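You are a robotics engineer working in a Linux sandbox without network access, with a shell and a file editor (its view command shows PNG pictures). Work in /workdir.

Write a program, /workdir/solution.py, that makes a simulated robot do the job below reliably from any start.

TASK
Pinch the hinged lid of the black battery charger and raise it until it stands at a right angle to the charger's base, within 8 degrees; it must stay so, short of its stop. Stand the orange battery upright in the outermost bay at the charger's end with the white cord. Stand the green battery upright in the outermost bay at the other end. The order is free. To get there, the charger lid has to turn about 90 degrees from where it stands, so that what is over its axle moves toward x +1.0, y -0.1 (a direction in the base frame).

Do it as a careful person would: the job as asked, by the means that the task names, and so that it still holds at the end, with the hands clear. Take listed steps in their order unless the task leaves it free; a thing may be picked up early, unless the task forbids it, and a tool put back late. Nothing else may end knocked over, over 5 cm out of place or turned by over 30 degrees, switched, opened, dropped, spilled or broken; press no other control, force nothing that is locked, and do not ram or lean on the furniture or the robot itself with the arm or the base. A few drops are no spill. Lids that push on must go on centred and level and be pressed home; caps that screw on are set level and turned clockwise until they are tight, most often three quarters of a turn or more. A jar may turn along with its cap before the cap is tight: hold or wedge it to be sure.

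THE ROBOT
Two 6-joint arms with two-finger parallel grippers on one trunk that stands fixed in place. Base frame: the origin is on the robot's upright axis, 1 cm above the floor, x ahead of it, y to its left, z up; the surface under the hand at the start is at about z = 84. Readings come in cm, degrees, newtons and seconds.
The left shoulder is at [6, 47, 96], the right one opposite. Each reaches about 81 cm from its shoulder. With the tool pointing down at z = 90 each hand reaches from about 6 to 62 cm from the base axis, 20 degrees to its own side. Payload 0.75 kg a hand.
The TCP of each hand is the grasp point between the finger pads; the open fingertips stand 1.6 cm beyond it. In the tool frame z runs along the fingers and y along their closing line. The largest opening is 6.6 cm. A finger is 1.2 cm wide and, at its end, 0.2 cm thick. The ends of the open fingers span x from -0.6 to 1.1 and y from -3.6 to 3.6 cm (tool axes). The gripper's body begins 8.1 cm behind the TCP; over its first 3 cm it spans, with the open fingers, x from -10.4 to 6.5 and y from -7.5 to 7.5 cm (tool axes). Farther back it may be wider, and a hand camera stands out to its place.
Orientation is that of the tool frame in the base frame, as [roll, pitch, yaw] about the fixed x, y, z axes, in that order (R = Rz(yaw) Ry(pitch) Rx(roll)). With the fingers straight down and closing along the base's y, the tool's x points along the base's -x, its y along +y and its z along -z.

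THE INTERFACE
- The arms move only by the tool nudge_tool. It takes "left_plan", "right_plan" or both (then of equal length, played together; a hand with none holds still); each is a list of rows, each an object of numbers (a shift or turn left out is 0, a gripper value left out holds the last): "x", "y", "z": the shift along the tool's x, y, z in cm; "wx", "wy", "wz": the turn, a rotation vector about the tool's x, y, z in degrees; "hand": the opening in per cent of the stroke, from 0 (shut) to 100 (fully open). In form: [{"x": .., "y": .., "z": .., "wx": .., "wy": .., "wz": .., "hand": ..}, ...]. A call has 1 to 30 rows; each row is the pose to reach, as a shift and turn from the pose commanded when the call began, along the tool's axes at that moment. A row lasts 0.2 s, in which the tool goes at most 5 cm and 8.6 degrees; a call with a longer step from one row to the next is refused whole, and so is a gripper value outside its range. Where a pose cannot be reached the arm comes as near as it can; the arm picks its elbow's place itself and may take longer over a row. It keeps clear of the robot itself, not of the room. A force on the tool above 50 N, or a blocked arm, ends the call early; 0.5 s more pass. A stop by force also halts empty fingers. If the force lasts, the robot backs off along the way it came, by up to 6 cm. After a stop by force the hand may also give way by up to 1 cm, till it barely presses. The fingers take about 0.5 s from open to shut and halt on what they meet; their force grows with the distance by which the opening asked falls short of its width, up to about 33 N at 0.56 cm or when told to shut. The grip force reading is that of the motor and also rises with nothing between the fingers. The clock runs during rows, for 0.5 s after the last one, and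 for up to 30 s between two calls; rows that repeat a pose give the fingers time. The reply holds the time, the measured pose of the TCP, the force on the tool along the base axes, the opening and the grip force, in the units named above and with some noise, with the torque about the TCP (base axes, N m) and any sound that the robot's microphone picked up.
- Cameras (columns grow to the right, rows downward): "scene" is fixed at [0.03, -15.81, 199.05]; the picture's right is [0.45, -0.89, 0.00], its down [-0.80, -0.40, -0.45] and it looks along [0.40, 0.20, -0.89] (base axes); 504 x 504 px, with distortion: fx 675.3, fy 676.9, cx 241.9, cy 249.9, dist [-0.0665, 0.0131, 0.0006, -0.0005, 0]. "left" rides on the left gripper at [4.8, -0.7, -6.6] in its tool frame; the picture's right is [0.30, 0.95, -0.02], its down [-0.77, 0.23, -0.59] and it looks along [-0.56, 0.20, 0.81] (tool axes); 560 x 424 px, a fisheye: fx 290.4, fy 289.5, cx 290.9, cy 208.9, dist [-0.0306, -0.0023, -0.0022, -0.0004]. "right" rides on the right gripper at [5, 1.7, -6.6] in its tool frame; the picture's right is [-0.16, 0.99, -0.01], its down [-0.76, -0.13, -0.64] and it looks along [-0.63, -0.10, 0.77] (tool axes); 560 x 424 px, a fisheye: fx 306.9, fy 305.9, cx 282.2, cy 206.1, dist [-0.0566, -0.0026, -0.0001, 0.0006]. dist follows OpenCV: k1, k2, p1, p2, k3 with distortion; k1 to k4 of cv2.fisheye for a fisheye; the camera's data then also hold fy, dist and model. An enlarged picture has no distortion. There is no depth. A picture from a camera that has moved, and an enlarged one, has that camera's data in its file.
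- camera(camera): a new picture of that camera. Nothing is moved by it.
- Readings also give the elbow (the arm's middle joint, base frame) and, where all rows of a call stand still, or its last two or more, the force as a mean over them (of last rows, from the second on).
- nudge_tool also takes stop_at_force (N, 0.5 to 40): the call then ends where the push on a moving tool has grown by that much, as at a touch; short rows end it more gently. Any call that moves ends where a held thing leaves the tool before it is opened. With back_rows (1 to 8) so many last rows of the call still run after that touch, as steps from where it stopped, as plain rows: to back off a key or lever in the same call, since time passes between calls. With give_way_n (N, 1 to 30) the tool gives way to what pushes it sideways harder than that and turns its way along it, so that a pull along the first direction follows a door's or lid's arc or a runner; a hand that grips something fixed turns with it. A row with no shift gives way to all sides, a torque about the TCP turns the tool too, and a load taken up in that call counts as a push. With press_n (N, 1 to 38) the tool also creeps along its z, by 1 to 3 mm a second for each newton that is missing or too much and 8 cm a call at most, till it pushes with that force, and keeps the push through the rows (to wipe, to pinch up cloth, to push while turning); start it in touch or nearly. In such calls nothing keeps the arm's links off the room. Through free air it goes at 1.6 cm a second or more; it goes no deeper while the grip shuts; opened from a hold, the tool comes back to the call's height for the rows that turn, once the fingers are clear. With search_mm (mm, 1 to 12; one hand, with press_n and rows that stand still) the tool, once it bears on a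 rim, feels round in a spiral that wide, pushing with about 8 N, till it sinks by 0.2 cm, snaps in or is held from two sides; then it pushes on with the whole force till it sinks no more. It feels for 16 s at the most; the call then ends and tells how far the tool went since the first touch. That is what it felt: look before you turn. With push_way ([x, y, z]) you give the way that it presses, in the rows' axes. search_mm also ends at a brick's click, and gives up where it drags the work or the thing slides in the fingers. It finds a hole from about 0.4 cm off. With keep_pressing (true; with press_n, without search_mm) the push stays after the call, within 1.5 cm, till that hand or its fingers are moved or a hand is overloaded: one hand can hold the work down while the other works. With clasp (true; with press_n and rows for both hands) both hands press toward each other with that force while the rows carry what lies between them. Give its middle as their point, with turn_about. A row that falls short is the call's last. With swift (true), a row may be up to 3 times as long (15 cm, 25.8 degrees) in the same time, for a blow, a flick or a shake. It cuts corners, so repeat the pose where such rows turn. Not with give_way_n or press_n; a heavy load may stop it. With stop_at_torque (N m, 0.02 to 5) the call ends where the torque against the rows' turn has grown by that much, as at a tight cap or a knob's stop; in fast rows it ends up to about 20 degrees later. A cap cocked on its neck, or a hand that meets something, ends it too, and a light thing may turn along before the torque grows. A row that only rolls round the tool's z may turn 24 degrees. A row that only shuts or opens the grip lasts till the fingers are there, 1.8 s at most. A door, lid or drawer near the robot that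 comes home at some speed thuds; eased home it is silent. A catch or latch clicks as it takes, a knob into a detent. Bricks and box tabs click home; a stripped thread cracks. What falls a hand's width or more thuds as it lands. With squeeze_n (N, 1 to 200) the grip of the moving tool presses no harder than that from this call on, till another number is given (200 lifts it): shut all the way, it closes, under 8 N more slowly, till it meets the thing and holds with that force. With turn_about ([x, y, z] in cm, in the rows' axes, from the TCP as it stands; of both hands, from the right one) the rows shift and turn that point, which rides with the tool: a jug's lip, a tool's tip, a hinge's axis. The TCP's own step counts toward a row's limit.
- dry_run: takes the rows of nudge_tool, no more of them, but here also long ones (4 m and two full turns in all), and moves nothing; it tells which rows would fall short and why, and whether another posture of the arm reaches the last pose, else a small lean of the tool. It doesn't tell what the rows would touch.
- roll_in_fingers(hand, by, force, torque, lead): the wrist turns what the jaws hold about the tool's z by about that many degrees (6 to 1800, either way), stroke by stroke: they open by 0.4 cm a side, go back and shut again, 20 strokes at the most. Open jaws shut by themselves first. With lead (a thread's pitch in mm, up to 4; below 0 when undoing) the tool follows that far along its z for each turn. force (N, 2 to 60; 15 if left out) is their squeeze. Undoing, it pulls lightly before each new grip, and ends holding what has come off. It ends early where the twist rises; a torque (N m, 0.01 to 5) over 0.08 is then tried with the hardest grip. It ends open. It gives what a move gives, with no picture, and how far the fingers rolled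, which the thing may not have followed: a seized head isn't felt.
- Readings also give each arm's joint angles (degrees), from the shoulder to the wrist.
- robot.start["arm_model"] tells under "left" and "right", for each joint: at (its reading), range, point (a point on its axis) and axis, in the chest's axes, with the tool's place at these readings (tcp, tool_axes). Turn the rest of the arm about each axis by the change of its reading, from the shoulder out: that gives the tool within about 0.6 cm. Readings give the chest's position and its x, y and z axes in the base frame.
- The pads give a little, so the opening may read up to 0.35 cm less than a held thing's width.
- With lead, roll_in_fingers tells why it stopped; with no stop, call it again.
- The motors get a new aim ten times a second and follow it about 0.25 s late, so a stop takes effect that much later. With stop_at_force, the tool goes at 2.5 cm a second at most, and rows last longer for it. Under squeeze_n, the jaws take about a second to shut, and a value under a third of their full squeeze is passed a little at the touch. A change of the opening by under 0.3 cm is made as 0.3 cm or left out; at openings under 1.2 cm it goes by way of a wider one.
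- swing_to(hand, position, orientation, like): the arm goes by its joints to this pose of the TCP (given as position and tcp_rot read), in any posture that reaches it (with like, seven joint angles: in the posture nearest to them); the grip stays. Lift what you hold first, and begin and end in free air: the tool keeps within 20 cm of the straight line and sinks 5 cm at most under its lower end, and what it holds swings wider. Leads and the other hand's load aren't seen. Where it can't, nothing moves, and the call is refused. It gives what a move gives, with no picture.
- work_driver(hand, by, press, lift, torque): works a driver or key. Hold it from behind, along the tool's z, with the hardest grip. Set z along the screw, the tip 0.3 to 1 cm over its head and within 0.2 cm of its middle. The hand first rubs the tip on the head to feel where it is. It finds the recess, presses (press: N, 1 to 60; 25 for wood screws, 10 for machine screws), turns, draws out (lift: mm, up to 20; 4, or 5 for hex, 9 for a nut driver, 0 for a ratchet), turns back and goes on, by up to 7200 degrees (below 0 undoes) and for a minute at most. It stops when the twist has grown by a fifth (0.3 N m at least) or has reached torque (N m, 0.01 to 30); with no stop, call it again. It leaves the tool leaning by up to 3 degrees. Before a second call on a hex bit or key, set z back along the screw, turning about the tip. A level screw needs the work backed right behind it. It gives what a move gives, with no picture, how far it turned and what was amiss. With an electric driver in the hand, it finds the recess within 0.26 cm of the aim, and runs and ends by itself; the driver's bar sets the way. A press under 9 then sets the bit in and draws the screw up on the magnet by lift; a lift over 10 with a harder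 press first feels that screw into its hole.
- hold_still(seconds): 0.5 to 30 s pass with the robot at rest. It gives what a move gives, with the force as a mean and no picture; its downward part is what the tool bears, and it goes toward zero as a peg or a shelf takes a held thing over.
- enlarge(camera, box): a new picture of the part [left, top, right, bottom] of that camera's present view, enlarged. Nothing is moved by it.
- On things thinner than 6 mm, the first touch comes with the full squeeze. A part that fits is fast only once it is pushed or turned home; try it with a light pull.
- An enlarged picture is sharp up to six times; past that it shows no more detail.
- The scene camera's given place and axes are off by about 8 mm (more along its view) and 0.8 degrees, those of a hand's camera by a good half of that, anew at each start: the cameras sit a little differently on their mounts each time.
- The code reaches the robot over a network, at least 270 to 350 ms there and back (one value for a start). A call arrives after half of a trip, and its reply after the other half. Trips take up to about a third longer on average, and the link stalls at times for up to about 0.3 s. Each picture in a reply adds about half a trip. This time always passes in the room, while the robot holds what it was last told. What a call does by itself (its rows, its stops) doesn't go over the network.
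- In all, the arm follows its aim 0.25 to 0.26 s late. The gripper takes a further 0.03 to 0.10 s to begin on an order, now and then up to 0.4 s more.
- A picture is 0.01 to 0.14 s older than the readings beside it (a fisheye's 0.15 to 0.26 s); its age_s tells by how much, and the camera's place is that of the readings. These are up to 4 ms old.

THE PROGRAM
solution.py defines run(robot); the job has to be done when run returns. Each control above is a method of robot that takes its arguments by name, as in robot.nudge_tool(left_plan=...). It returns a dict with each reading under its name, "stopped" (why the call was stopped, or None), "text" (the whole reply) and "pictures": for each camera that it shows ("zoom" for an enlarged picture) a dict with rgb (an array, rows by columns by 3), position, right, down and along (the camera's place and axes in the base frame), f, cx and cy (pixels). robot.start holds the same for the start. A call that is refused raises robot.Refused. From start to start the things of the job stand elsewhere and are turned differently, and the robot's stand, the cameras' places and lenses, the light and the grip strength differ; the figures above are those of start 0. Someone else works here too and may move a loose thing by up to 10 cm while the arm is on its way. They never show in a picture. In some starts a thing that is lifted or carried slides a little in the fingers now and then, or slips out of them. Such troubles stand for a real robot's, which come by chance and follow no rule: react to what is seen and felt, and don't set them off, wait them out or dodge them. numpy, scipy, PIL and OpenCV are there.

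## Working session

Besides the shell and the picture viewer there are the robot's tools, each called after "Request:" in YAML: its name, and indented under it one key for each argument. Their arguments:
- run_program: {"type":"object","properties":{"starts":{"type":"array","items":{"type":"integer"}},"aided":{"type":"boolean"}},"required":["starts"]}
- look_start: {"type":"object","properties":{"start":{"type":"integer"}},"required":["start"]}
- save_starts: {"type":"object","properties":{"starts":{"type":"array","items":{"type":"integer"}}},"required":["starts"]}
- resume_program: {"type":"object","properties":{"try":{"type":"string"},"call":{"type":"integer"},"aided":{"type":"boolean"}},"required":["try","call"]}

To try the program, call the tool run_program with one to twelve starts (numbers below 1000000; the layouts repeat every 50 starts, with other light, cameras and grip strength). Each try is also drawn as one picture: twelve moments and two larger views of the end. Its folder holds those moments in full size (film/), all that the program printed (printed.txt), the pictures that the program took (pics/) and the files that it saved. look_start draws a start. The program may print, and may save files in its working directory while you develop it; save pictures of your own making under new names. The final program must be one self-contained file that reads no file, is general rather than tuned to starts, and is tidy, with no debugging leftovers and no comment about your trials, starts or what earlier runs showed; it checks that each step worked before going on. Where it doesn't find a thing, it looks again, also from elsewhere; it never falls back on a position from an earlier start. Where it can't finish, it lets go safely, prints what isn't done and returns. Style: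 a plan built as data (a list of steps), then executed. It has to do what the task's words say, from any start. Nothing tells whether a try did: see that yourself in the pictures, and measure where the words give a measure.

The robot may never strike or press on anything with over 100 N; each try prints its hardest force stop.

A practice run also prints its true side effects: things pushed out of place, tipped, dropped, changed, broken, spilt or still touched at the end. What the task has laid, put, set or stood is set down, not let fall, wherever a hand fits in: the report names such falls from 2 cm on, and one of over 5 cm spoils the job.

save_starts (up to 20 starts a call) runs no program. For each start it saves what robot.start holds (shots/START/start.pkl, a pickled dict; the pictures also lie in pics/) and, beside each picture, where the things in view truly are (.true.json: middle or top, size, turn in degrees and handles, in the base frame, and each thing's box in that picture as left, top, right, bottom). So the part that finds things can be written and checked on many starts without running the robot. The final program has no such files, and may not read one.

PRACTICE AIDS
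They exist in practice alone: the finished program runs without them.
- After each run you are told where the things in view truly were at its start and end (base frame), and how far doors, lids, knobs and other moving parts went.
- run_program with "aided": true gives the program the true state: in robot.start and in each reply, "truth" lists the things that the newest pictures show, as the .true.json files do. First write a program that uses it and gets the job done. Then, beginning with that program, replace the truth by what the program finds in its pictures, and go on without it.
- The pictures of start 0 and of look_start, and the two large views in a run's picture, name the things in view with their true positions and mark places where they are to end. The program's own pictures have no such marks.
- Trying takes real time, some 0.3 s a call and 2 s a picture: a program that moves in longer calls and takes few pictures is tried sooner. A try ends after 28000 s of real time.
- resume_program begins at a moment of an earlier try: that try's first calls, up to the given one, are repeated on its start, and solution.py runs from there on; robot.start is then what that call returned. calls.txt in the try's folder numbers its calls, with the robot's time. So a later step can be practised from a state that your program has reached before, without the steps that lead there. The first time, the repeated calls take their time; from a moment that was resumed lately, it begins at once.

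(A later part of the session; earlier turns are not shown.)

Request:
run_program:
  starts: [2,9,11,17,20,21]
  aided: true

```text
start 2: the program ran to its end; ended at 45 s after 24 calls; force stops 0; side effects: none; picture: runs/007_start2/film.png
truly, at the start (base frame, cm): charger lid middle [49.1, 3.7, 91.6], turned to -0.0 degrees (shut 0.0, open 100.0); rechargeable battery middle [34.5, 19.5, 87.0], turned 142.0 degrees; first charger bay top [48.3, 7.3, 85.6], turned -92.0 degrees; rechargeable battery middle [35.7, -11.9, 87.0], turned -62.0 degrees; fourth charger bay top [48.1, 0.1, 85.6], turned -92.0 degrees; battery charger middle [48.2, 3.7, 87.9], turned -92.0 degrees; battery charger cord middle [51.1, -1.0, 87.7]; battery charger plug middle [53.8, -6.4, 86.6], turned -92.0 degrees; torch switch middle [61.9, -14.5, 89.3], slid to 0.0 (shut 0.0, open 0.8); torch crank middle [65.1, -9.5, 90.9], turned to 0.0 degrees (shut 0.0, open 360.0); dynamo torch middle [64.2, -12.8, 86.9], turned -142.0 degrees
truly, at the end (base frame, cm): charger lid middle [49.4, 7.5, 91.6], turned to -0.0 degrees (shut 0.0, open 100.0); rechargeable battery middle [34.5, 19.5, 87.0], turned 142.0 degrees; first charger bay top [49.3, 11.2, 85.6], turned -104.0 degrees; rechargeable battery middle [35.7, -11.9, 87.0], turned -62.0 degrees; fourth charger bay top [47.6, 4.3, 85.6], turned -104.0 degrees; third charger contact middle [48.2, 6.6, 90.9], slid to -0.0 (shut 0.0, open 0.4); fourth charger contact middle [47.6, 4.3, 90.9], slid to -0.0 (shut 0.0, open 0.4); first charger contact middle [49.3, 11.2, 90.9], slid to -0.0 (shut 0.0, open 0.4); battery charger cord middle [50.3, 2.6, 87.5]; battery charger middle [48.5, 7.7, 87.9], turned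 -104.0 degrees; battery charger plug middle [51.8, -3.2, 86.6], turned -105.0 degrees; torch crank middle [65.1, -9.5, 90.9], turned to 0.0 degrees (shut 0.0, open 360.0); torch switch middle [61.9, -14.5, 89.3], slid to 0.0 (shut 0.0, open 0.8); linen napkin middle [68.5, 16.1, 84.6], its own corners [[55.0, 28.1, 84.5], [56.7, 2.6, 84.5], [82.0, 4.4, 84.5], [80.3, 29.4, 84.5]], 98% lying open; dynamo torch middle [64.2, -12.8, 86.9], turned -142.0 degrees; soap flaker crank middle [62.3, -34.7, 94.2], turned to 0.0 degrees (shut 0.0, open 360.0)
truly, parts that move: charger lid turns from 0 (shut) to 100 (open) degrees: -0 at the start, -0 to 1.1 on the way, -0 at the end; torch switch slides from 0 (shut) to 8 (open) mm: 0 at the start, 0 to 0 on the way, 0 at the end; torch crank turns from 0 (shut) to 360 (open) degrees: 0 at the start, 0 to 0 on the way, 0 at the end; soap flaker crank turns from 0 (shut) to 360 (open) degrees: 0 at the start, 0 to 0 on the way, 0 at the end; flake drawer slides from 0 (shut) to 80 (open) mm: 0 at the start, 0 to 0 on the way, 0 at the end; first charger contact slides from 0 (shut) to 4 (open) mm: -0 at the start, -0 to -0 on the way, -0 at the end; third charger contact slides from 0 (shut) to 4 (open) mm: -0 at the start, -0 to -0 on the way, -0 at the end; fourth charger contact slides from 0 (shut) to 4 (open) mm: -0 at the start, -0 to -0 on the way, -0 at the end
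[-0.02  0.09 -0.39]
[ 0.08 -0.06 -0.03]
[-0.01  0.02 -0.05]
0.59 3.9 (0.0, [48.2, 3.8, 87.9], -92.0, 0)
15 [-0.1   0.26 -0.98] 0.59 (0.1, [47.9, 3.9, 88.4], -95.0, 7)
45 [-0.06  0.01 -0.58] 0.59 (0.8, [47.5, 3.9, 90.9], -93.0, 33)
70 [-0.11  0.1  -0.31] 0.59 (1.0, [49.5, 4.0, 92.7], -91.0, 39)
90 [-0.01  0.01 -0.23] 0.59 (1.1, [51.9, 3.8, 93.2], -91.0, 40)
(-0.0, [48.5, 7.7, 87.9], -104.0, 0) [-0.15  0.7   0.05  0.04  0.03 -0.27  0.13  2.6   1.22 -0.01  0.5   0.14]
(-0.0, [48.5, 7.7, 87.9], -104.0, 0)

start 9: the program ran to its end; ended at 47 s after 24 calls; force stops 0; side effects: none; picture: runs/007_start9/film.png
truly, at the start (base frame, cm): charger lid middle [47.8, 7.2, 92.3], turned to -0.0 degrees (shut 0.0, open 100.0); rechargeable battery middle [44.0, 25.0, 87.6], turned -55.0 degrees; rechargeable battery middle [33.8, -8.0, 87.6], turned 147.0 degrees; fourth charger bay top [46.4, 3.7, 86.3], turned -96.0 degrees; battery charger cord middle [49.4, 2.3, 88.4]; battery charger plug middle [51.5, -3.3, 87.3], turned -97.0 degrees; battery charger middle [46.8, 7.3, 88.5], turned -96.0 degrees; torch switch middle [62.8, -8.4, 89.9], slid to 0.0 (shut 0.0, open 0.8); torch crank middle [64.7, -2.7, 91.6], turned to 0.0 degrees (shut 0.0, open 360.0); dynamo torch middle [64.5, -6.1, 87.6], turned -129.0 degrees; soap flaker crank middle [57.7, -32.2, 94.9], turned to 0.0 degrees (shut 0.0, open 360.0)
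truly, at the end (base frame, cm): charger lid middle [50.6, 6.9, 95.1], turned to 84.1 degrees (shut 0.0, open 100.0); rechargeable battery middle [44.0, 25.0, 87.6], turned -55.0 degrees; first charger bay top [47.6, 10.8, 86.3], turned -96.0 degrees; rechargeable battery middle [33.8, -8.0, 87.6], turned 147.0 degrees; fourth charger bay top [46.8, 3.7, 86.3], turned -96.0 degrees; first charger contact middle [50.2, 10.5, 96.0], slid to -0.0 (shut 0.0, open 0.4); second charger contact middle [49.9, 8.1, 96.0], slid to -0.0 (shut 0.0, open 0.4); third charger contact middle [49.7, 5.8, 96.0], slid to -0.0 (shut 0.0, open 0.4); fourth charger contact middle [49.4, 3.4, 96.0], slid to -0.0 (shut 0.0, open 0.4); battery charger middle [47.2, 7.2, 88.5], turned -96.0 degrees; battery charger cord middle [49.7, 2.4, 88.5]; battery charger plug middle [51.6, -3.3, 87.3], turned -99.0 degrees; torch crank middle [64.7, -2.7, 91.6], turned to 0.0 degrees (shut 0.0, open 360.0); torch switch middle [62.8, -8.4, 89.9], slid to 0.0 (shut 0.0, open 0.8); dynamo torch middle [64.5, -6.1, 87.6], turned -129.0 degrees; linen napkin middle [68.1, 17.9, 85.2], its own corners [[55.7, 31.0, 85.2], [55.2, 5.5, 85.2], [80.6, 5.2, 85.2], [80.9, 30.2, 85.2]], 98% lying open
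truly, parts that move: charger lid turns from 0 (shut) to 100 (open) degrees: -0 at the start, -0 to 84.1 on the way, 84.1 at the end; torch switch slides from 0 (shut) to 8 (open) mm: 0 at the start, 0 to 0 on the way, 0 at the end; torch crank turns from 0 (shut) to 360 (open) degrees: 0 at the start, 0 to 0 on the way, 0 at the end; soap flaker crank turns from 0 (shut) to 360 (open) degrees: 0 at the start, 0 to 0 on the way, 0 at the end; flake drawer slides from 0 (shut) to 80 (open) mm: 0 at the start, 0 to 0 on the way, 0 at the end; stain spray trigger turns from 0 (shut) to 18 (open) degrees: -0 at the start, -0 to -0 on the way, -0 at the end; first charger contact slides from 0 (shut) to 4 (open) mm: -0 at the start, -0 to -0 on the way, -0 at the end; third charger contact slides from 0 (shut) to 4 (open) mm: -0 at the start, -0 to -0 on the way, -0 at the end
[-0.04 -0.12  0.1 ]
[0.08 0.01 0.01]
[-0.02 -0.07  0.03]
0.58 4.4 (0.1, [46.9, 7.3, 88.5], -97.0, 0)
15 [-0.08  0.17 -1.18] 0.59 (5.3, [47.0, 7.5, 88.6], -99.0, 0)
45 [-0.1  -0.05 -0.28] 0.59 (38.5, [47.1, 7.3, 88.7], -98.0, 2)
70 [-0.14 -0.14  0.02] 0.59 (63.1, [47.3, 7.2, 88.7], -96.0, 2)
90 [-0.05 -0.12  0.18] 0.6 (83.8, [47.3, 7.2, 88.7], -96.0, 2)
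(84.1, [47.2, 7.2, 88.5], -96.0, 0) [-0.5   0.25 -0.07  0.39 -0.1  -0.03  0.11  1.94  0.78  0.01  0.5  -0.25]
(84.1, [47.2, 7.2, 88.5], -96.0, 0)

start 11: the program ran to its end; ended at 47 s after 24 calls; force stops 0; side effects: none; picture: runs/007_start11/film.png
truly, at the start (base frame, cm): charger lid middle [47.7, 4.5, 92.5], turned to -0.0 degrees (shut 0.0, open 100.0); rechargeable battery middle [29.7, 23.4, 87.9], turned -104.0 degrees; rechargeable battery middle [34.6, -11.8, 87.9], turned 50.0 degrees; battery charger middle [46.7, 4.6, 88.8], turned -96.0 degrees; battery charger cord middle [49.2, -0.2, 88.5]; battery charger plug middle [51.6, -5.5, 87.5], turned -94.0 degrees; torch crank middle [58.8, -10.3, 91.8], turned to 0.0 degrees (shut 0.0, open 360.0); torch switch middle [59.6, -16.2, 90.2], slid to 0.0 (shut 0.0, open 0.8); dynamo torch middle [60.2, -13.4, 87.8], turned -102.0 degrees; soap flaker crank middle [57.6, -34.9, 95.1], turned to 0.0 degrees (shut 0.0, open 360.0)
truly, at the end (base frame, cm): charger lid middle [48.9, 8.7, 92.5], turned to -0.0 degrees (shut 0.0, open 100.0); rechargeable battery middle [29.7, 23.4, 87.9], turned -104.0 degrees; first charger bay top [49.3, 12.4, 86.5], turned -111.0 degrees; rechargeable battery middle [34.6, -11.8, 87.9], turned 50.0 degrees; fourth charger bay top [46.8, 5.7, 86.5], turned -111.0 degrees; third charger contact middle [47.6, 7.9, 91.8], slid to -0.0 (shut 0.0, open 0.4); fourth charger contact middle [46.8, 5.7, 91.8], slid to -0.0 (shut 0.0, open 0.4); second charger contact middle [48.4, 10.2, 91.8], slid to -0.0 (shut 0.0, open 0.4); first charger contact middle [49.3, 12.4, 91.8], slid to -0.0 (shut 0.0, open 0.4); battery charger cord middle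 [49.2, 3.8, 88.6]; battery charger middle [48.0, 9.0, 88.8], turned -111.0 degrees; battery charger plug middle [49.6, -2.0, 87.5], turned -113.0 degrees; torch crank middle [58.8, -10.3, 91.8], turned to 0.0 degrees (shut 0.0, open 360.0); linen napkin middle [68.0, 15.3, 85.5], its own corners [[55.5, 28.3, 85.4], [55.1, 2.8, 85.4], [80.5, 2.5, 85.4], [80.8, 27.6, 85.4]], 98% lying open; torch switch middle [59.6, -16.2, 90.2], slid to 0.0 (shut 0.0, open 0.8); dynamo torch middle [60.2, -13.4, 87.8], turned -102.0 degrees
truly, parts that move: charger lid turns from 0 (shut) to 100 (open) degrees: -0 at the start, -0 to 2.9 on the way, -0 at the end; torch crank turns from 0 (shut) to 360 (open) degrees: 0 at the start, 0 to 0 on the way, 0 at the end; torch switch slides from 0 (shut) to 8 (open) mm: 0 at the start, 0 to 0 on the way, 0 at the end; soap flaker crank turns from 0 (shut) to 360 (open) degrees: 0 at the start, 0 to 0 on the way, 0 at the end; flake drawer slides from 0 (shut) to 80 (open) mm: 0 at the start, 0 to 0 on the way, 0 at the end; first charger contact slides from 0 (shut) to 4 (open) mm: -0 at the start, -0 to -0 on the way, -0 at the end; third charger contact slides from 0 (shut) to 4 (open) mm: -0 at the start, -0 to -0 on the way, -0 at the end; second charger contact slides from 0 (shut) to 4 (open) mm: -0 at the start, -0 to -0 on the way, -0 at the end
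[-0.11 -0.   -0.18]
[-0.02 -0.06 -0.1 ]
[ 0.01  0.06 -0.06]
0.57 3.7 (0.0, [46.8, 4.6, 88.8], -97.0, 1)
15 [ 0.04  0.05 -0.77] 0.57 (0.1, [46.4, 4.7, 89.5], -98.0, 9)
45 [-0.16 -0.03 -0.66] 0.57 (2.6, [45.9, 4.7, 91.7], -98.0, 35)
70 [-0.06 -0.01 -0.45] 0.57 (2.8, [48.4, 4.5, 93.5], -98.0, 37)
90 [-0.02  0.02 -0.26] 0.57 (2.9, [50.8, 4.3, 94.1], -98.0, 38)
(-0.0, [48.0, 9.0, 88.8], -111.0, 0) [-0.18  0.58 -0.09 -0.14  0.09 -0.37  0.27  2.71  1.26  0.14 -0.01  0.43]
(-0.0, [48.0, 9.0, 88.8], -111.0, 0)

start 17: the program ran to its end; ended at 48 s after 24 calls; force stops 0; side effects: none; picture: runs/007_start17/film.png
truly, at the start (base frame, cm): charger lid middle [49.7, -4.3, 91.7], turned to -0.0 degrees (shut 0.0, open 100.0); rechargeable battery middle [37.0, 14.7, 87.0], turned 111.0 degrees; first charger bay top [49.0, -0.6, 85.7], turned -95.0 degrees; rechargeable battery middle [41.6, -17.1, 87.0], turned -119.0 degrees; fourth charger bay top [48.5, -7.8, 85.7], turned -95.0 degrees; battery charger cord middle [51.5, -8.6, 88.4]; battery charger plug middle [52.5, -13.9, 86.5], turned -98.0 degrees; battery charger middle [48.8, -4.2, 87.9], turned -95.0 degrees; torch crank middle [62.6, -14.5, 91.0], turned to 0.0 degrees (shut 0.0, open 360.0); torch switch middle [64.2, -20.2, 89.3], slid to 0.0 (shut 0.0, open 0.8); dynamo torch middle [64.4, -17.4, 87.0], turned -94.0 degrees; soap flaker crank middle [61.2, -43.2, 94.3], turned to 0.0 degrees (shut 0.0, open 360.0)
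truly, at the end (base frame, cm): charger lid middle [50.0, -5.6, 94.5], turned to 89.1 degrees (shut 0.0, open 100.0); rechargeable battery middle [37.0, 14.7, 87.0], turned 111.0 degrees; first charger bay top [45.8, -2.6, 85.7], turned -82.0 degrees; rechargeable battery middle [41.6, -17.1, 87.0], turned -119.0 degrees; fourth charger bay top [46.9, -9.7, 85.7], turned -82.0 degrees; third charger contact middle [49.4, -6.9, 95.4], slid to -0.0 (shut 0.0, open 0.4); second charger contact middle [49.1, -4.5, 95.4], slid to -0.0 (shut 0.0, open 0.4); fourth charger contact middle [49.8, -9.3, 95.4], slid to -0.0 (shut 0.0, open 0.4); first charger contact middle [48.7, -2.2, 95.4], slid to -0.0 (shut 0.0, open 0.4); battery charger cord middle [50.0, -9.7, 88.3]; battery charger middle [46.3, -6.2, 87.9], turned -82.0 degrees; battery charger plug middle [52.5, -14.1, 86.6], turned -80.0 degrees; torch crank middle [62.6, -14.5, 91.0], turned to 0.0 degrees (shut 0.0, open 360.0); torch switch middle [64.2, -20.2, 89.3], slid to 0.0 (shut 0.0, open 0.8); dynamo torch middle [64.4, -17.4, 87.0], turned -94.0 degrees; linen napkin middle [69.6, 7.3, 84.6], its own corners [[56.7, 19.9, 84.5], [57.2, -5.7, 84.5], [82.6, -5.0, 84.5], [81.9, 20.1, 84.5]], 98% lying open
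truly, parts that move: charger lid turns from 0 (shut) to 100 (open) degrees: -0 at the start, -0 to 89.4 on the way, 89.1 at the end; torch crank turns from 0 (shut) to 360 (open) degrees: 0 at the start, 0 to 0 on the way, 0 at the end; torch switch slides from 0 (shut) to 8 (open) mm: 0 at the start, 0 to 0 on the way, 0 at the end; soap flaker crank turns from 0 (shut) to 360 (open) degrees: 0 at the start, 0 to 0 on the way, 0 at the end; grater drum turns from 0 (shut) to 360 (open) degrees: 0 at the start, 0 to 0 on the way, 0 at the end; flake drawer slides from 0 (shut) to 80 (open) mm: 0 at the start, 0 to 0 on the way, 0 at the end; fourth charger contact slides from 0 (shut) to 4 (open) mm: -0 at the start, -0 to 0.1 on the way, -0 at the end; second charger contact slides from 0 (shut) to 4 (open) mm: -0 at the start, -0 to 0.2 on the way, -0 at the end
[-0.03 -0.05 -0.24]
[ 0.17 -0.04 -0.16]
right sight [ 0.11 -0.03  0.23] [ 0.09  0.85 -0.12] 0.45
[ 0.1  -0.04 -0.02]
0.58 4.5 (0.0, [48.8, -4.2, 87.9], -95.0, 0)
15 [-0.17  0.05 -1.31] 0.58 (4.5, [48.7, -4.3, 87.9], -94.0, 0)
45 [-0.18  0.13 -0.46] 0.58 (35.6, [48.9, -4.3, 88.1], -94.0, 3)
70 [-0.13 -0.02  0.01] 0.58 (59.7, [49.0, -4.4, 88.3], -93.0, 6)
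90 [0.02 0.01 0.11] 0.58 (64.5, [49.5, -4.5, 88.9], -92.0, 14)
(66.9, [49.2, -4.3, 88.5], -93.0, 10) [-0.1   0.3   0.02 -0.23 -0.21 -0.06  0.39  2.37  1.09 -0.28  0.29  0.53]
(89.4, [46.4, -6.3, 88.1], -81.0, 2)

start 20: the program ran to its end; ended at 49 s after 28 calls; force stops 0; side effects: charger was pushed out of place; charger lid is still touched; picture: runs/007_start20/film.png
truly, at the start (base frame, cm): charger lid middle [45.9, 4.1, 93.0], turned to -0.0 degrees (shut 0.0, open 100.0); rechargeable battery middle [31.0, 21.0, 88.3], turned -26.0 degrees; first charger bay top [45.1, 7.7, 87.0], turned -93.0 degrees; rechargeable battery middle [39.4, -16.8, 88.3], turned -170.0 degrees; fourth charger bay top [44.8, 0.6, 87.0], turned -93.0 degrees; battery charger middle [45.0, 4.2, 89.2], turned -93.0 degrees; battery charger plug middle [45.3, -6.4, 88.0], turned -126.0 degrees; battery charger cord middle [47.0, 0.3, 89.6]; torch crank middle [58.7, -7.7, 92.2], turned to 0.0 degrees (shut 0.0, open 360.0); linen napkin middle [65.5, 16.2, 85.9], its own corners [[52.2, 28.4, 85.8], [53.4, 2.9, 85.8], [78.8, 4.3, 85.8], [77.4, 29.3, 85.8]], 98% lying open; torch switch middle [63.8, -10.8, 90.6], slid to 0.0 (shut 0.0, open 0.8); dynamo torch middle [62.0, -8.6, 88.3], turned -52.0 degrees; soap flaker crank middle [58.5, -34.5, 95.6], turned to 0.0 degrees (shut 0.0, open 360.0)
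truly, at the end (base frame, cm): charger lid middle [43.6, 7.3, 101.0], turned to 94.7 degrees (shut 0.0, open 100.0); rechargeable battery middle [31.0, 21.0, 88.3], turned -26.0 degrees; first charger bay top [42.4, 11.5, 91.7], turned -98.0 degrees; rechargeable battery middle [39.4, -16.8, 88.3], turned -170.0 degrees; fourth charger bay top [41.4, 4.4, 91.4], turned -98.0 degrees; second charger contact middle [42.9, 8.6, 101.9], slid to -0.0 (shut 0.0, open 0.4); third charger contact middle [42.6, 6.2, 101.8], slid to -0.0 (shut 0.0, open 0.4); first charger contact middle [43.3, 11.0, 102.0], slid to -0.0 (shut 0.0, open 0.4); fourth charger contact middle [42.2, 3.9, 101.7], slid to -0.0 (shut 0.0, open 0.4); battery charger cord middle [43.4, 3.1, 93.0]; battery charger middle [41.3, 8.0, 93.7], turned -98.0 degrees; battery charger plug middle [44.4, -2.0, 88.1], turned -121.0 degrees; torch crank middle [58.7, -7.7, 92.2], turned to 0.0 degrees (shut 0.0, open 360.0); dynamo torch middle [62.0, -8.6, 88.3], turned -52.0 degrees; linen napkin middle [65.5, 16.2, 85.9], its own corners [[52.2, 28.4, 85.8], [53.4, 2.9, 85.8], [78.8, 4.3, 85.8], [77.4, 29.3, 85.8]], 98% lying open; torch switch middle [63.8, -10.8, 90.6], slid to 0.0 (shut 0.0, open 0.8)
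truly, parts that move: charger lid turns from 0 (shut) to 100 (open) degrees: -0 at the start, -0 to 94.7 on the way, 94.7 at the end; torch crank turns from 0 (shut) to 360 (open) degrees: 0 at the start, 0 to 0 on the way, 0 at the end; torch switch slides from 0 (shut) to 8 (open) mm: 0 at the start, 0 to 0 on the way, 0 at the end; soap flaker crank turns from 0 (shut) to 360 (open) degrees: 0 at the start, 0 to 0 on the way, 0 at the end; flake drawer slides from 0 (shut) to 80 (open) mm: 0 at the start, 0 to 0 on the way, 0 at the end; first charger contact slides from 0 (shut) to 4 (open) mm: -0 at the start, -0 to -0 on the way, -0 at the end; third charger contact slides from 0 (shut) to 4 (open) mm: -0 at the start, -0 to -0 on the way, -0 at the end; second charger contact slides from 0 (shut) to 4 (open) mm: -0 at the start, -0 to -0 on the way, -0 at the end
[-0.03  0.08 -0.28]
[ 0.02  0.05 -0.12]
[ 0.04 -0.05 -0.12]
0.62 3.2 (-0.0, [44.9, 4.1, 89.2], -93.0, 0)
15 [-0.16  0.17 -0.32] 0.59 (11.5, [45.0, 4.2, 89.2], -95.0, 0)
45 [-0.21  0.09 -0.32] 0.59 (36.3, [45.2, 4.2, 89.4], -94.0, 3)
70 [ 0.05 -0.04 -0.05] 0.59 (54.7, [45.5, 4.1, 89.7], -93.0, 8)
90 [0.06 0.07 0.06] 0.59 (61.5, [46.0, 4.1, 90.1], -92.0, 16)
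(70.2, [45.7, 4.6, 89.6], -100.0, 7) [-0.24  0.22 -0.51 -0.75 -0.17 -0.27  0.03  2.65  1.13 -0.01  0.64  0.58]
(94.7, [41.8, 7.4, 93.6], -98.0, 16)

start 21: the program ran to its end; ended at 47 s after 24 calls; force stops 0; side effects: none; picture: runs/007_start21/film.png
truly, at the start (base frame, cm): charger lid middle [55.7, -3.1, 93.0], turned to -0.0 degrees (shut 0.0, open 100.0); rechargeable battery middle [51.7, 15.0, 88.3], turned 113.0 degrees; first charger bay top [54.5, 0.4, 87.0], turned -86.0 degrees; rechargeable battery middle [46.1, -24.0, 88.3], turned 97.0 degrees; fourth charger bay top [55.0, -6.8, 87.0], turned -86.0 degrees; battery charger middle [54.7, -3.2, 89.2], turned -86.0 degrees; battery charger cord middle [58.1, -7.6, 89.1]; battery charger plug middle [61.3, -12.8, 87.9], turned -86.0 degrees; torch crank middle [67.7, -9.1, 92.3], turned to 0.0 degrees (shut 0.0, open 360.0)
truly, at the end (base frame, cm): charger lid middle [58.3, -3.1, 95.8], turned to 85.0 degrees (shut 0.0, open 100.0); rechargeable battery middle [51.7, 15.0, 88.3], turned 113.0 degrees; first charger bay top [54.6, 0.3, 87.0], turned -87.0 degrees; rechargeable battery middle [46.1, -24.0, 88.3], turned 97.0 degrees; fourth charger bay top [55.1, -6.9, 87.0], turned -87.0 degrees; fourth charger contact middle [57.8, -6.7, 96.7], slid to -0.0 (shut 0.0, open 0.4); third charger contact middle [57.6, -4.4, 96.7], slid to -0.0 (shut 0.0, open 0.4); second charger contact middle [57.5, -2.0, 96.7], slid to -0.0 (shut 0.0, open 0.4); first charger contact middle [57.3, 0.4, 96.7], slid to -0.0 (shut 0.0, open 0.4); battery charger cord middle [58.1, -7.7, 89.0]; battery charger middle [54.8, -3.3, 89.2], turned -87.0 degrees; battery charger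 plug middle [61.2, -12.8, 87.9], turned -87.0 degrees; torch crank middle [67.7, -9.1, 92.3], turned to 0.0 degrees (shut 0.0, open 360.0); torch switch middle [70.9, -14.2, 90.6], slid to 0.0 (shut 0.0, open 0.8); dynamo torch middle [70.3, -11.4, 88.3], turned -77.0 degrees; linen napkin middle [73.8, 11.2, 85.9], its own corners [[59.1, 21.8, 85.8], [63.3, -3.4, 85.8], [88.3, 0.8, 85.8], [84.1, 25.6, 85.8]], 98% lying open
truly, parts that move: charger lid turns from 0 (shut) to 100 (open) degrees: -0 at the start, -0 to 85.4 on the way, 85 at the end; torch crank turns from 0 (shut) to 360 (open) degrees: 0 at the start, 0 to 0 on the way, 0 at the end; torch switch slides from 0 (shut) to 8 (open) mm: 0 at the start, 0 to 0 on the way, 0 at the end; stain spray trigger turns from 0 (shut) to 18 (open) degrees: -0 at the start, -0 to -0 on the way, -0 at the end; soap flaker crank turns from 0 (shut) to 360 (open) degrees: 0 at the start, 0 to 0 on the way, 0 at the end; flake drawer slides from 0 (shut) to 80 (open) mm: 0 at the start, 0 to 0 on the way, 0 at the end; fourth charger contact slides from 0 (shut) to 4 (open) mm: -0 at the start, -0 to -0 on the way, -0 at the end; second charger contact slides from 0 (shut) to 4 (open) mm: -0 at the start, -0 to -0 on the way, -0 at the end
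[ 0.    0.06 -0.22]
[0.09 0.01 0.03]
[-0.02 -0.03 -0.08]
0.59 3.7 (0.5, [54.8, -3.1, 89.2], -87.0, 0)
15 [-0.18 -0.02 -1.28] 0.59 (4.8, [54.8, -3.3, 89.2], -87.0, 0)
45 [-0.2   0.09 -0.24] 0.59 (39.7, [54.9, -3.3, 89.3], -87.0, 1)
70 [-0.08  0.06 -0.02] 0.59 (63.8, [55.0, -3.3, 89.4], -86.0, 3)
90 [-0.02  0.09  0.1 ] 0.61 (84.6, [55.0, -3.3, 89.4], -86.0, 3)
(85.4, [54.8, -3.3, 89.2], -87.0, 0) [-0.31  0.29  0.05 -0.37 -0.15 -0.09  0.47  2.14  1.02  0.1   0.25  0.6 ]
(85.0, [54.8, -3.3, 89.2], -87.0, 0)
```

```bash
cd /workdir && ls . dev runs && cat dev/vis.py
```

```text
.:
dev
pics
runs
shots
solution.py
start0
summ.py

dev:
an3.py
an4.py
an5.py
arm.py
arm0.py
ba.pkl
ba.py
base.py
camvar.py
e1.py
e2.py
e3.py
e4.py
e5.py
fing.py
fing2.py
fing3.py
hand.py
kin.py
lib0.py
mont.py
util.py
vis.py

runs:
003_start1
004_start4
005_start4
005_start9
006_start9
007_start11
007_start17
007_start2
007_start20
007_start21
007_start9
import cv2
import numpy as np
from scipy.spatial import ConvexHull
from scipy.spatial.transform import Rotation

# ---------------------------------------------------------------- geometry

EX, EY, EZ = np.eye(3)


def unit(v):
    v = np.asarray(v, float)
    return v / (np.linalg.norm(v, axis=-1, keepdims=True) + 1e-12)


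def norm(v):
    return float(np.linalg.norm(v))


def turn(vector):
    """Rotation matrix of a rotation vector in degrees."""
    return Rotation.from_rotvec(vector, degrees=True).as_matrix()


def turn_vector(matrix):
    return Rotation.from_matrix(matrix[:3, :3]).as_rotvec(degrees=True)


def angle(a, b):
    return float(np.degrees(np.arctan2(norm(np.cross(a, b)), np.dot(a, b))))


def turn_onto(a, b):
    """The least rotation that takes direction a to direction b."""
    return turn(unit(np.cross(a, b)) * angle(a, b))


def frame(place=(0, 0, 0), axes=None):
    pose = np.eye(4)
    pose[:3, 3] = place
    if axes is not None:
        pose[:3, :3] = axes
    return pose


def inv(pose):
    return frame(-pose[:3, :3].T @ pose[:3, 3], pose[:3, :3].T)


def apply(pose, points):
    return np.asarray(points, float) @ pose[:3, :3].T + pose[:3, 3]


def about(point, matrix):
    """The motion that turns space by a rotation matrix about a point."""
    point = np.asarray(point, float)
    return frame(point - matrix @ point, matrix)


# ---------------------------------------------------------------- shapes

def corners(low, high):
    return np.array([[x, y, z] for x in (low[0], high[0]) for y in (low[1], high[1])
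                     for z in (low[2], high[2])], float)


class Solid:
    """A convex body that can hide edges."""

    def __init__(self, points):
        self.points = np.asarray(points, float)
        self.planes = np.unique(ConvexHull(self.points).equations.round(5), axis=0)

    def moved(self, pose):
        return Solid(apply(pose, self.points))

    def hides(self, points, eye, margin=0.0):
        way = unit(eye - points) @ self.planes[:, :3].T
        room = margin - self.planes[:, 3] - points @ self.planes[:, :3].T
        reach = room / np.where(np.abs(way) < 1e-9, 1e-9, way)
        enters = np.where(way <= -1e-9, reach, -np.inf).max(1)
        leaves = np.where(way > -1e-9, reach, np.inf).min(1)
        return (leaves > np.maximum(enters, 0.45)) & (enters < np.linalg.norm(eye - points, axis=1))


class Shape:
    """Points on the edges of a thing.

    A row holds the point, the edge's direction, the normals of the two faces that meet
    there, the radius to which the edge is rounded, and a weight.
    """

    SPACING = 0.25

    def __init__(self):
        self.rows = np.zeros((0, 14))
        self.solids = []

    def add(self, points, along, face_a, face_b, radius=0.0, weight=1.0):
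        parts = np.broadcast_arrays(points, along, face_a, face_b)
        extra = np.tile([radius, weight], (len(points), 1))
        self.rows = np.vstack([self.rows, np.hstack([*parts, extra])])

    def edge(self, start, end, face_a, face_b, radius=0.0, weight=1.0):
        start, span = np.asarray(start, float), np.subtract(end, start)
        count = max(2, int(norm(span) / self.SPACING))
        points = start + np.outer((np.arange(count) + 0.5) / count, span)
        self.add(points, unit(span), face_a, face_b, radius, weight)

    def box(self, low, high, radius, weight=1.0):
        low, high = np.minimum(low, high), np.maximum(low, high)
        middle, half = (low + high) / 2, (high - low) / 2
        self.solids.append(Solid(corners(low, high)))
        for along, one, two in ((EX, EY, EZ), (EY, EZ, EX), (EZ, EX, EY)):
            for a in (one, -one):
                for b in (two, -two):
                    centre, arm = middle + (a + b) * (half - radius), along * (half - 0.2)
                    self.edge(centre - arm, centre + arm, a, b, radius, weight)

    def tube(self, start, end, radius, weight=1.0):
        for side in (radius, -radius):
            self.edge(start, end, 0 * EX, 0 * EX, side, weight)

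    def ring(self, centre, radius, face, count=16, weight=1.0):
        phase = np.arange(count) * 2 * np.pi / count
        out = np.outer(np.cos(phase), EX) + np.outer(np.sin(phase), EY)
        self.add(centre + radius * out, np.cross(EZ, out), out, out if face is None else face,
                 0.0, weight)

    def join(self, other, pose):
        rows = other.rows.copy()
        rows[:, :12] = (rows[:, :12].reshape(-1, 3) @ pose[:3, :3].T).reshape(-1, 12)
        rows[:, :3] += pose[:3, 3]
        self.rows = np.vstack([self.rows, rows])
        self.solids += [solid.moved(pose) for solid in other.solids]
        return self

    def outline(self, eye):
        """The edge points that show from eye, with their directions and weights."""
        point, along, a, b = (self.rows[:, k:k + 3] for k in (0, 3, 6, 9))
        radius, weight = self.rows[:, 12:13], self.rows[:, 13]
        sight = eye - point
        sees_a, sees_b = (sight * a).sum(1) > 0, (sight * b).sum(1) > 0
        rim = unit(np.cross(along, sight))
        rim[(rim * (a + b)).sum(1) < 0] *= -1
        crease = sees_a & sees_b
        point = point + radius * np.where(crease[:, None], unit(a + b), rim)
        weight = np.where(crease & (radius[:, 0] > 0), 0.5 * weight, weight)
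        shown = sees_a | sees_b | ~a.any(1)
        for solid in self.solids:
            shown[shown] = ~solid.hides(point[shown], eye)
        return point[shown], along[shown], weight[shown]


# The charger's frame: origin under its middle, x toward the hinge, y along the row of bays.
DECK, BAY_FLOOR, OUTER_BAY = 3.0, 1.2, 3.6
HINGE = np.array([3.75, 0.0, 7.2])
HANDLE = np.array([-3.4, 0.0, 7.2])
LAMPS = np.array([[-2.44, 4.2, DECK], [-2.44, -4.2, DECK]])


def base_shape():
    shape = Shape()
    shape.box((-3.72, -5.45, 0.0), (3.72, 5.45, BAY_FLOOR), 0.25, 0.5)
    for side in (1, -1):
        shape.box((0.8 * side, -5.5, BAY_FLOOR), (3.75 * side, 5.5, DECK), 0.17)
        shape.box((2.55, 4.3 * side, DECK - 0.4), (3.75, 5.5 * side, 6.85), 0.14)
    for y in (-4.8, -2.4, 0.0, 2.4, 4.8):
        shape.box((-0.8, y - 0.4, BAY_FLOOR), (0.8, y + 0.4, DECK), 0.08)
    for lamp in LAMPS:
        shape.ring(lamp + 0.02 * EZ, 0.39, None, weight=2.0)
    return shape


def lid_shape():
    shape = Shape()
    shape.box((-1.2, -5.5, 6.9), (3.75, 5.5, 7.5), 0.12)
    shape.tube(HANDLE - 1.3 * EY, HANDLE + 1.3 * EY, 0.3)
    for y in (2.2, -2.2):
        shape.tube((-2.5, y, HANDLE[2]), (-1.4, y, HANDLE[2]), 0.3)
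    return shape


def lid_turn(degrees):
    return about(HINGE, turn(degrees * EY))


def charger_shape(lid_angle):
    return base_shape().join(lid_shape(), lid_turn(lid_angle))


# ---------------------------------------------------------------- pictures

class Picture:
    """A picture, its lens, the camera's pose as read, and the solids that block its view."""

    def __init__(self, data):
        self.rgb = np.ascontiguousarray(data["rgb"], np.uint8)
        self.size = np.array(self.rgb.shape[1::-1])
        self.pose = frame(data["position"], Rotation.from_matrix(
            np.column_stack([data["right"], data["down"], data["along"]])).as_matrix())
        self.focal = np.array([data["f"], data.get("fy", data["f"])], float)
        self.centre = np.array([data["cx"], data["cy"]], float)
        self.lens, self.dist = data.get("model"), np.asarray(data.get("dist", []), float)
        self.log = cv2.GaussianBlur(np.log(self.rgb.astype(np.float32) + 12), (0, 0), 0.9)
        self.blockers = []

    def project(self, points):
        x, y, z = np.moveaxis(np.asarray(points, float), -1, 0)
        k = self.dist
        if self.lens == "fisheye":
            off = np.hypot(x, y) + 1e-12
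            theta = np.arctan2(off, z)
            scale = theta * np.polyval([*k[::-1], 1], theta ** 2) / off
            u, v = x * scale, y * scale
        else:
            u, v = x / np.maximum(z, 1e-3), y / np.maximum(z, 1e-3)
            if k.size:
                r2 = np.minimum(u * u + v * v, 1.0)
                scale = np.polyval([k[4], k[1], k[0], 1], r2)
                u, v = (u * scale + 2 * k[2] * u * v + k[3] * (r2 + 2 * u * u),
                        v * scale + 2 * k[3] * u * v + k[2] * (r2 + 2 * v * v))
        return np.stack([u, v], -1) * self.focal + self.centre

    def rays(self, pixels):
        flat = ((np.asarray(pixels, float) - self.centre) / self.focal).reshape(-1, 1, 2)
        if self.lens == "fisheye":
            flat = cv2.fisheye.undistortPoints(flat, np.eye(3), self.dist)
        elif self.dist.size:
            flat = cv2.undistortPoints(flat, np.eye(3), self.dist)
        return unit(np.column_stack([flat[:, 0], np.ones(len(flat))]))

    def shows(self, points, border=4):
        pixels = self.project(points)
        shown = ((pixels > border) & (pixels < self.size - 1 - border)).all(1) & (points[:, 2] > 1)
        for solid, margin in self.blockers:
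            shown &= ~solid.hides(points, np.zeros(3), margin)
        return shown

    def trace(self, points, along):
        """Pixels of edge points, and the edges' unit normals in the picture."""
        pixels = self.project(points)
        tangent = unit(self.project(points + 0.01 * along) - pixels)
        return pixels, tangent[:, ::-1] * [1, -1]


def sample(image, pixels):
    return cv2.remap(image, np.asarray(pixels, np.float32), None, cv2.INTER_CUBIC,
                     borderMode=cv2.BORDER_REPLICATE)


def edge_field(image, floor):
    """Edge directions as doubled-angle complex numbers, near unit length on clear edges."""
    slope = (cv2.Sobel(image, cv2.CV_32F, 1, 0) + 1j * cv2.Sobel(image, cv2.CV_32F, 0, 1)) / 8
    return (slope ** 2).sum(2) / ((np.abs(slope) ** 2).sum(2) + floor ** 2)


def find_edges(image, pixels, normals, span):
    """For each pixel, the offset to the best edge along its normal, and that edge's contrast."""
    step = max(0.5, span / 12)
    count = int(span / step) + 2
    offsets = step * np.arange(-count, count + 1)
    line = pixels[:, None] + offsets[:, None] * normals[:, None]
    beside = (normals[:, ::-1] * [1, -1])[:, None]
    profile = sum(sample(image, line + k * beside) for k in (-1.5, 0, 1.5)) / 3
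    contrast = np.linalg.norm(profile[:, 2:] - profile[:, :-2], axis=2) / (2 * step)
    offsets = offsets[2:-2]
    left, here, right = contrast[:, :-2], contrast[:, 1:-1], contrast[:, 2:]
    peaks = np.where((here >= left) & (here > right), here, 0)
    best = (peaks / (peaks + 0.12) * np.exp(-0.5 * (offsets / span) ** 2)).argmax(1)
    at = np.arange(len(best)), best
    refine = 0.5 * (right - left)[at] / np.maximum((2 * here - left - right)[at], 1e-6)
    return offsets[best] + step * np.clip(refine, -0.5, 0.5), peaks[at]


# ---------------------------------------------------------------- fitting shapes to pictures

def shifted(pose, change, pivot):
    """A pose changed by a shift and a turn about pivot, both in its own axes."""
    return pose @ frame(change[:3]) @ about(pivot, turn(change[3:]))


def visible_outline(picture, shape, pose):
    """The part of a shape's outline that a picture shows, with the shape at pose in the camera."""
    point, along, weight = shape.outline(inv(pose)[:3, 3])
    shown = picture.shows(apply(pose, point))
    return point[shown], along[shown], weight[shown]


class Fit:
    """Fits a shape's pose to the edges in one or more pictures.

    views pairs each picture with the pose that the shape is expected to have in its camera.
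    spread tells how far off that may be: three shifts, and three turns about pivot.
    """

    def __init__(self, shape, views, spread, pivot):
        self.shape, self.views = shape, views
        self.spread, self.pivot = np.asarray(spread, float) + 1e-6, np.asarray(pivot, float)

    def scale(self, picture, pose):
        return picture.focal[0] / norm(apply(pose, self.pivot))

    def match(self, change, span):
        """Edge offsets in cm, their derivatives by the change, contrasts and weights."""
        found = [(np.zeros(0), np.zeros((0, 6)), np.zeros(0), np.zeros(0))]
        for picture, expected in self.views:
            pose = shifted(expected, change, self.pivot)
            point, along, weight = visible_outline(picture, self.shape, pose)
            if len(point) < 4:
                continue
            scale = self.scale(picture, pose)
            pixels, normals = picture.trace(apply(pose, point), along @ pose[:3, :3].T)
            offset, contrast = find_edges(picture.log, pixels, normals, max(1.5, span * scale))
            slopes = [((picture.project(apply(shifted(expected, change + step, self.pivot), point))
                        - pixels) * normals).sum(1) for step in 1e-3 * np.eye(6)]
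            found.append((offset / scale, np.column_stack(slopes) * 1e3 / scale, contrast, weight))
        return [np.concatenate(part) for part in zip(*found)]

    def refine(self, change, spans):
        """Returns the improved change, the share of the outline that is seen, and its length."""
        for span in spans:
            offset, slopes, contrast, weight = self.match(change, span)
            clear = contrast ** 2 / (contrast ** 2 + 0.05 ** 2)
            step, width = np.zeros(6), 0.35 * span
            for _ in range(6):
                close = 1 / (1 + ((offset - slopes @ step) / width) ** 2)
                weighed = slopes.T * (weight * clear * close / (3 * width) ** 2)
                step = np.linalg.solve(weighed @ slopes + np.diag(self.spread ** -2),
                                       weighed @ offset - change * self.spread ** -2)
            change = change + step
        hit = np.exp(-0.5 * ((offset - slopes @ step) / (0.45 * span)) ** 2)
        return change, float((weight * clear * hit).sum() / (weight.sum() + 3)), weight.sum()

    def guesses(self, count, cell):
        """Slides the outline, variously turned and scaled, over the first view; best first."""
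        picture, expected = self.views[0]
        scale = self.scale(picture, expected)
        shrink = min(1.0, 1 / (cell * scale))
        small = cv2.resize(picture.log, None, fx=shrink, fy=shrink, interpolation=cv2.INTER_AREA)
        reach = int(2.5 * self.spread[:3].max() * scale * shrink) + 2
        field = np.pad(edge_field(cv2.GaussianBlur(small, (0, 0), 0.6), 0.1), reach + 1)
        windows = np.lib.stride_tricks.sliding_window_view(field, (2 * reach + 1,) * 2)
        point, along, weight = self.shape.outline(inv(expected)[:3, 3])
        every = slice(None, None, 1 + len(point) // 250)
        point, along, weight = point[every], along[every], weight[every]
        sight = unit(self.pivot - inv(expected)[:3, 3])
        dice, found = np.random.default_rng(0), []
        for k in range(count):
            change = dice.normal(size=6) * self.spread * (k > 0)
            change[:3] = sight * (change[:3] @ sight)
            pose = shifted(expected, change, self.pivot)
            shown = picture.shows(apply(pose, point))
            pixels, normals = picture.trace(apply(pose, point[shown]), along[shown] @ pose[:3, :3].T)
            u, v = np.floor((pixels + 0.5) * shrink).astype(int).T + 1
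            want = (weight[shown] * (normals @ [1, -1j]) ** 2).astype(field.dtype)
            score = np.tensordot(want, windows[v, u], 1).real
            slide = np.array(np.unravel_index(score.argmax(), score.shape)[::-1]) - reach
            middle = apply(pose, self.pivot)
            there = picture.rays(picture.project(middle) + slide / shrink)[0] * norm(middle)
            change[:3] += (there - middle) @ expected[:3, :3]
            found.append((score.max(), change))
        return [change for _, change in sorted(found, key=lambda item: -item[0])]

    def solve(self, guesses):
        """The best of the guesses after refining: the correction to the pose, and its support."""
        rough = [self.refine(change, (0.3, 0.2, 0.12)) for change in guesses]
        change = max(rough, key=lambda item: item[1])[0]
        change, support, _ = self.refine(change, (0.15, 0.1, 0.08, 0.08))
        return shifted(np.eye(4), change, self.pivot), support

    def search(self, count=150, keep=6, cell=0.18):
        return self.solve([np.zeros(6)] + self.guesses(count, cell)[:keep])
```

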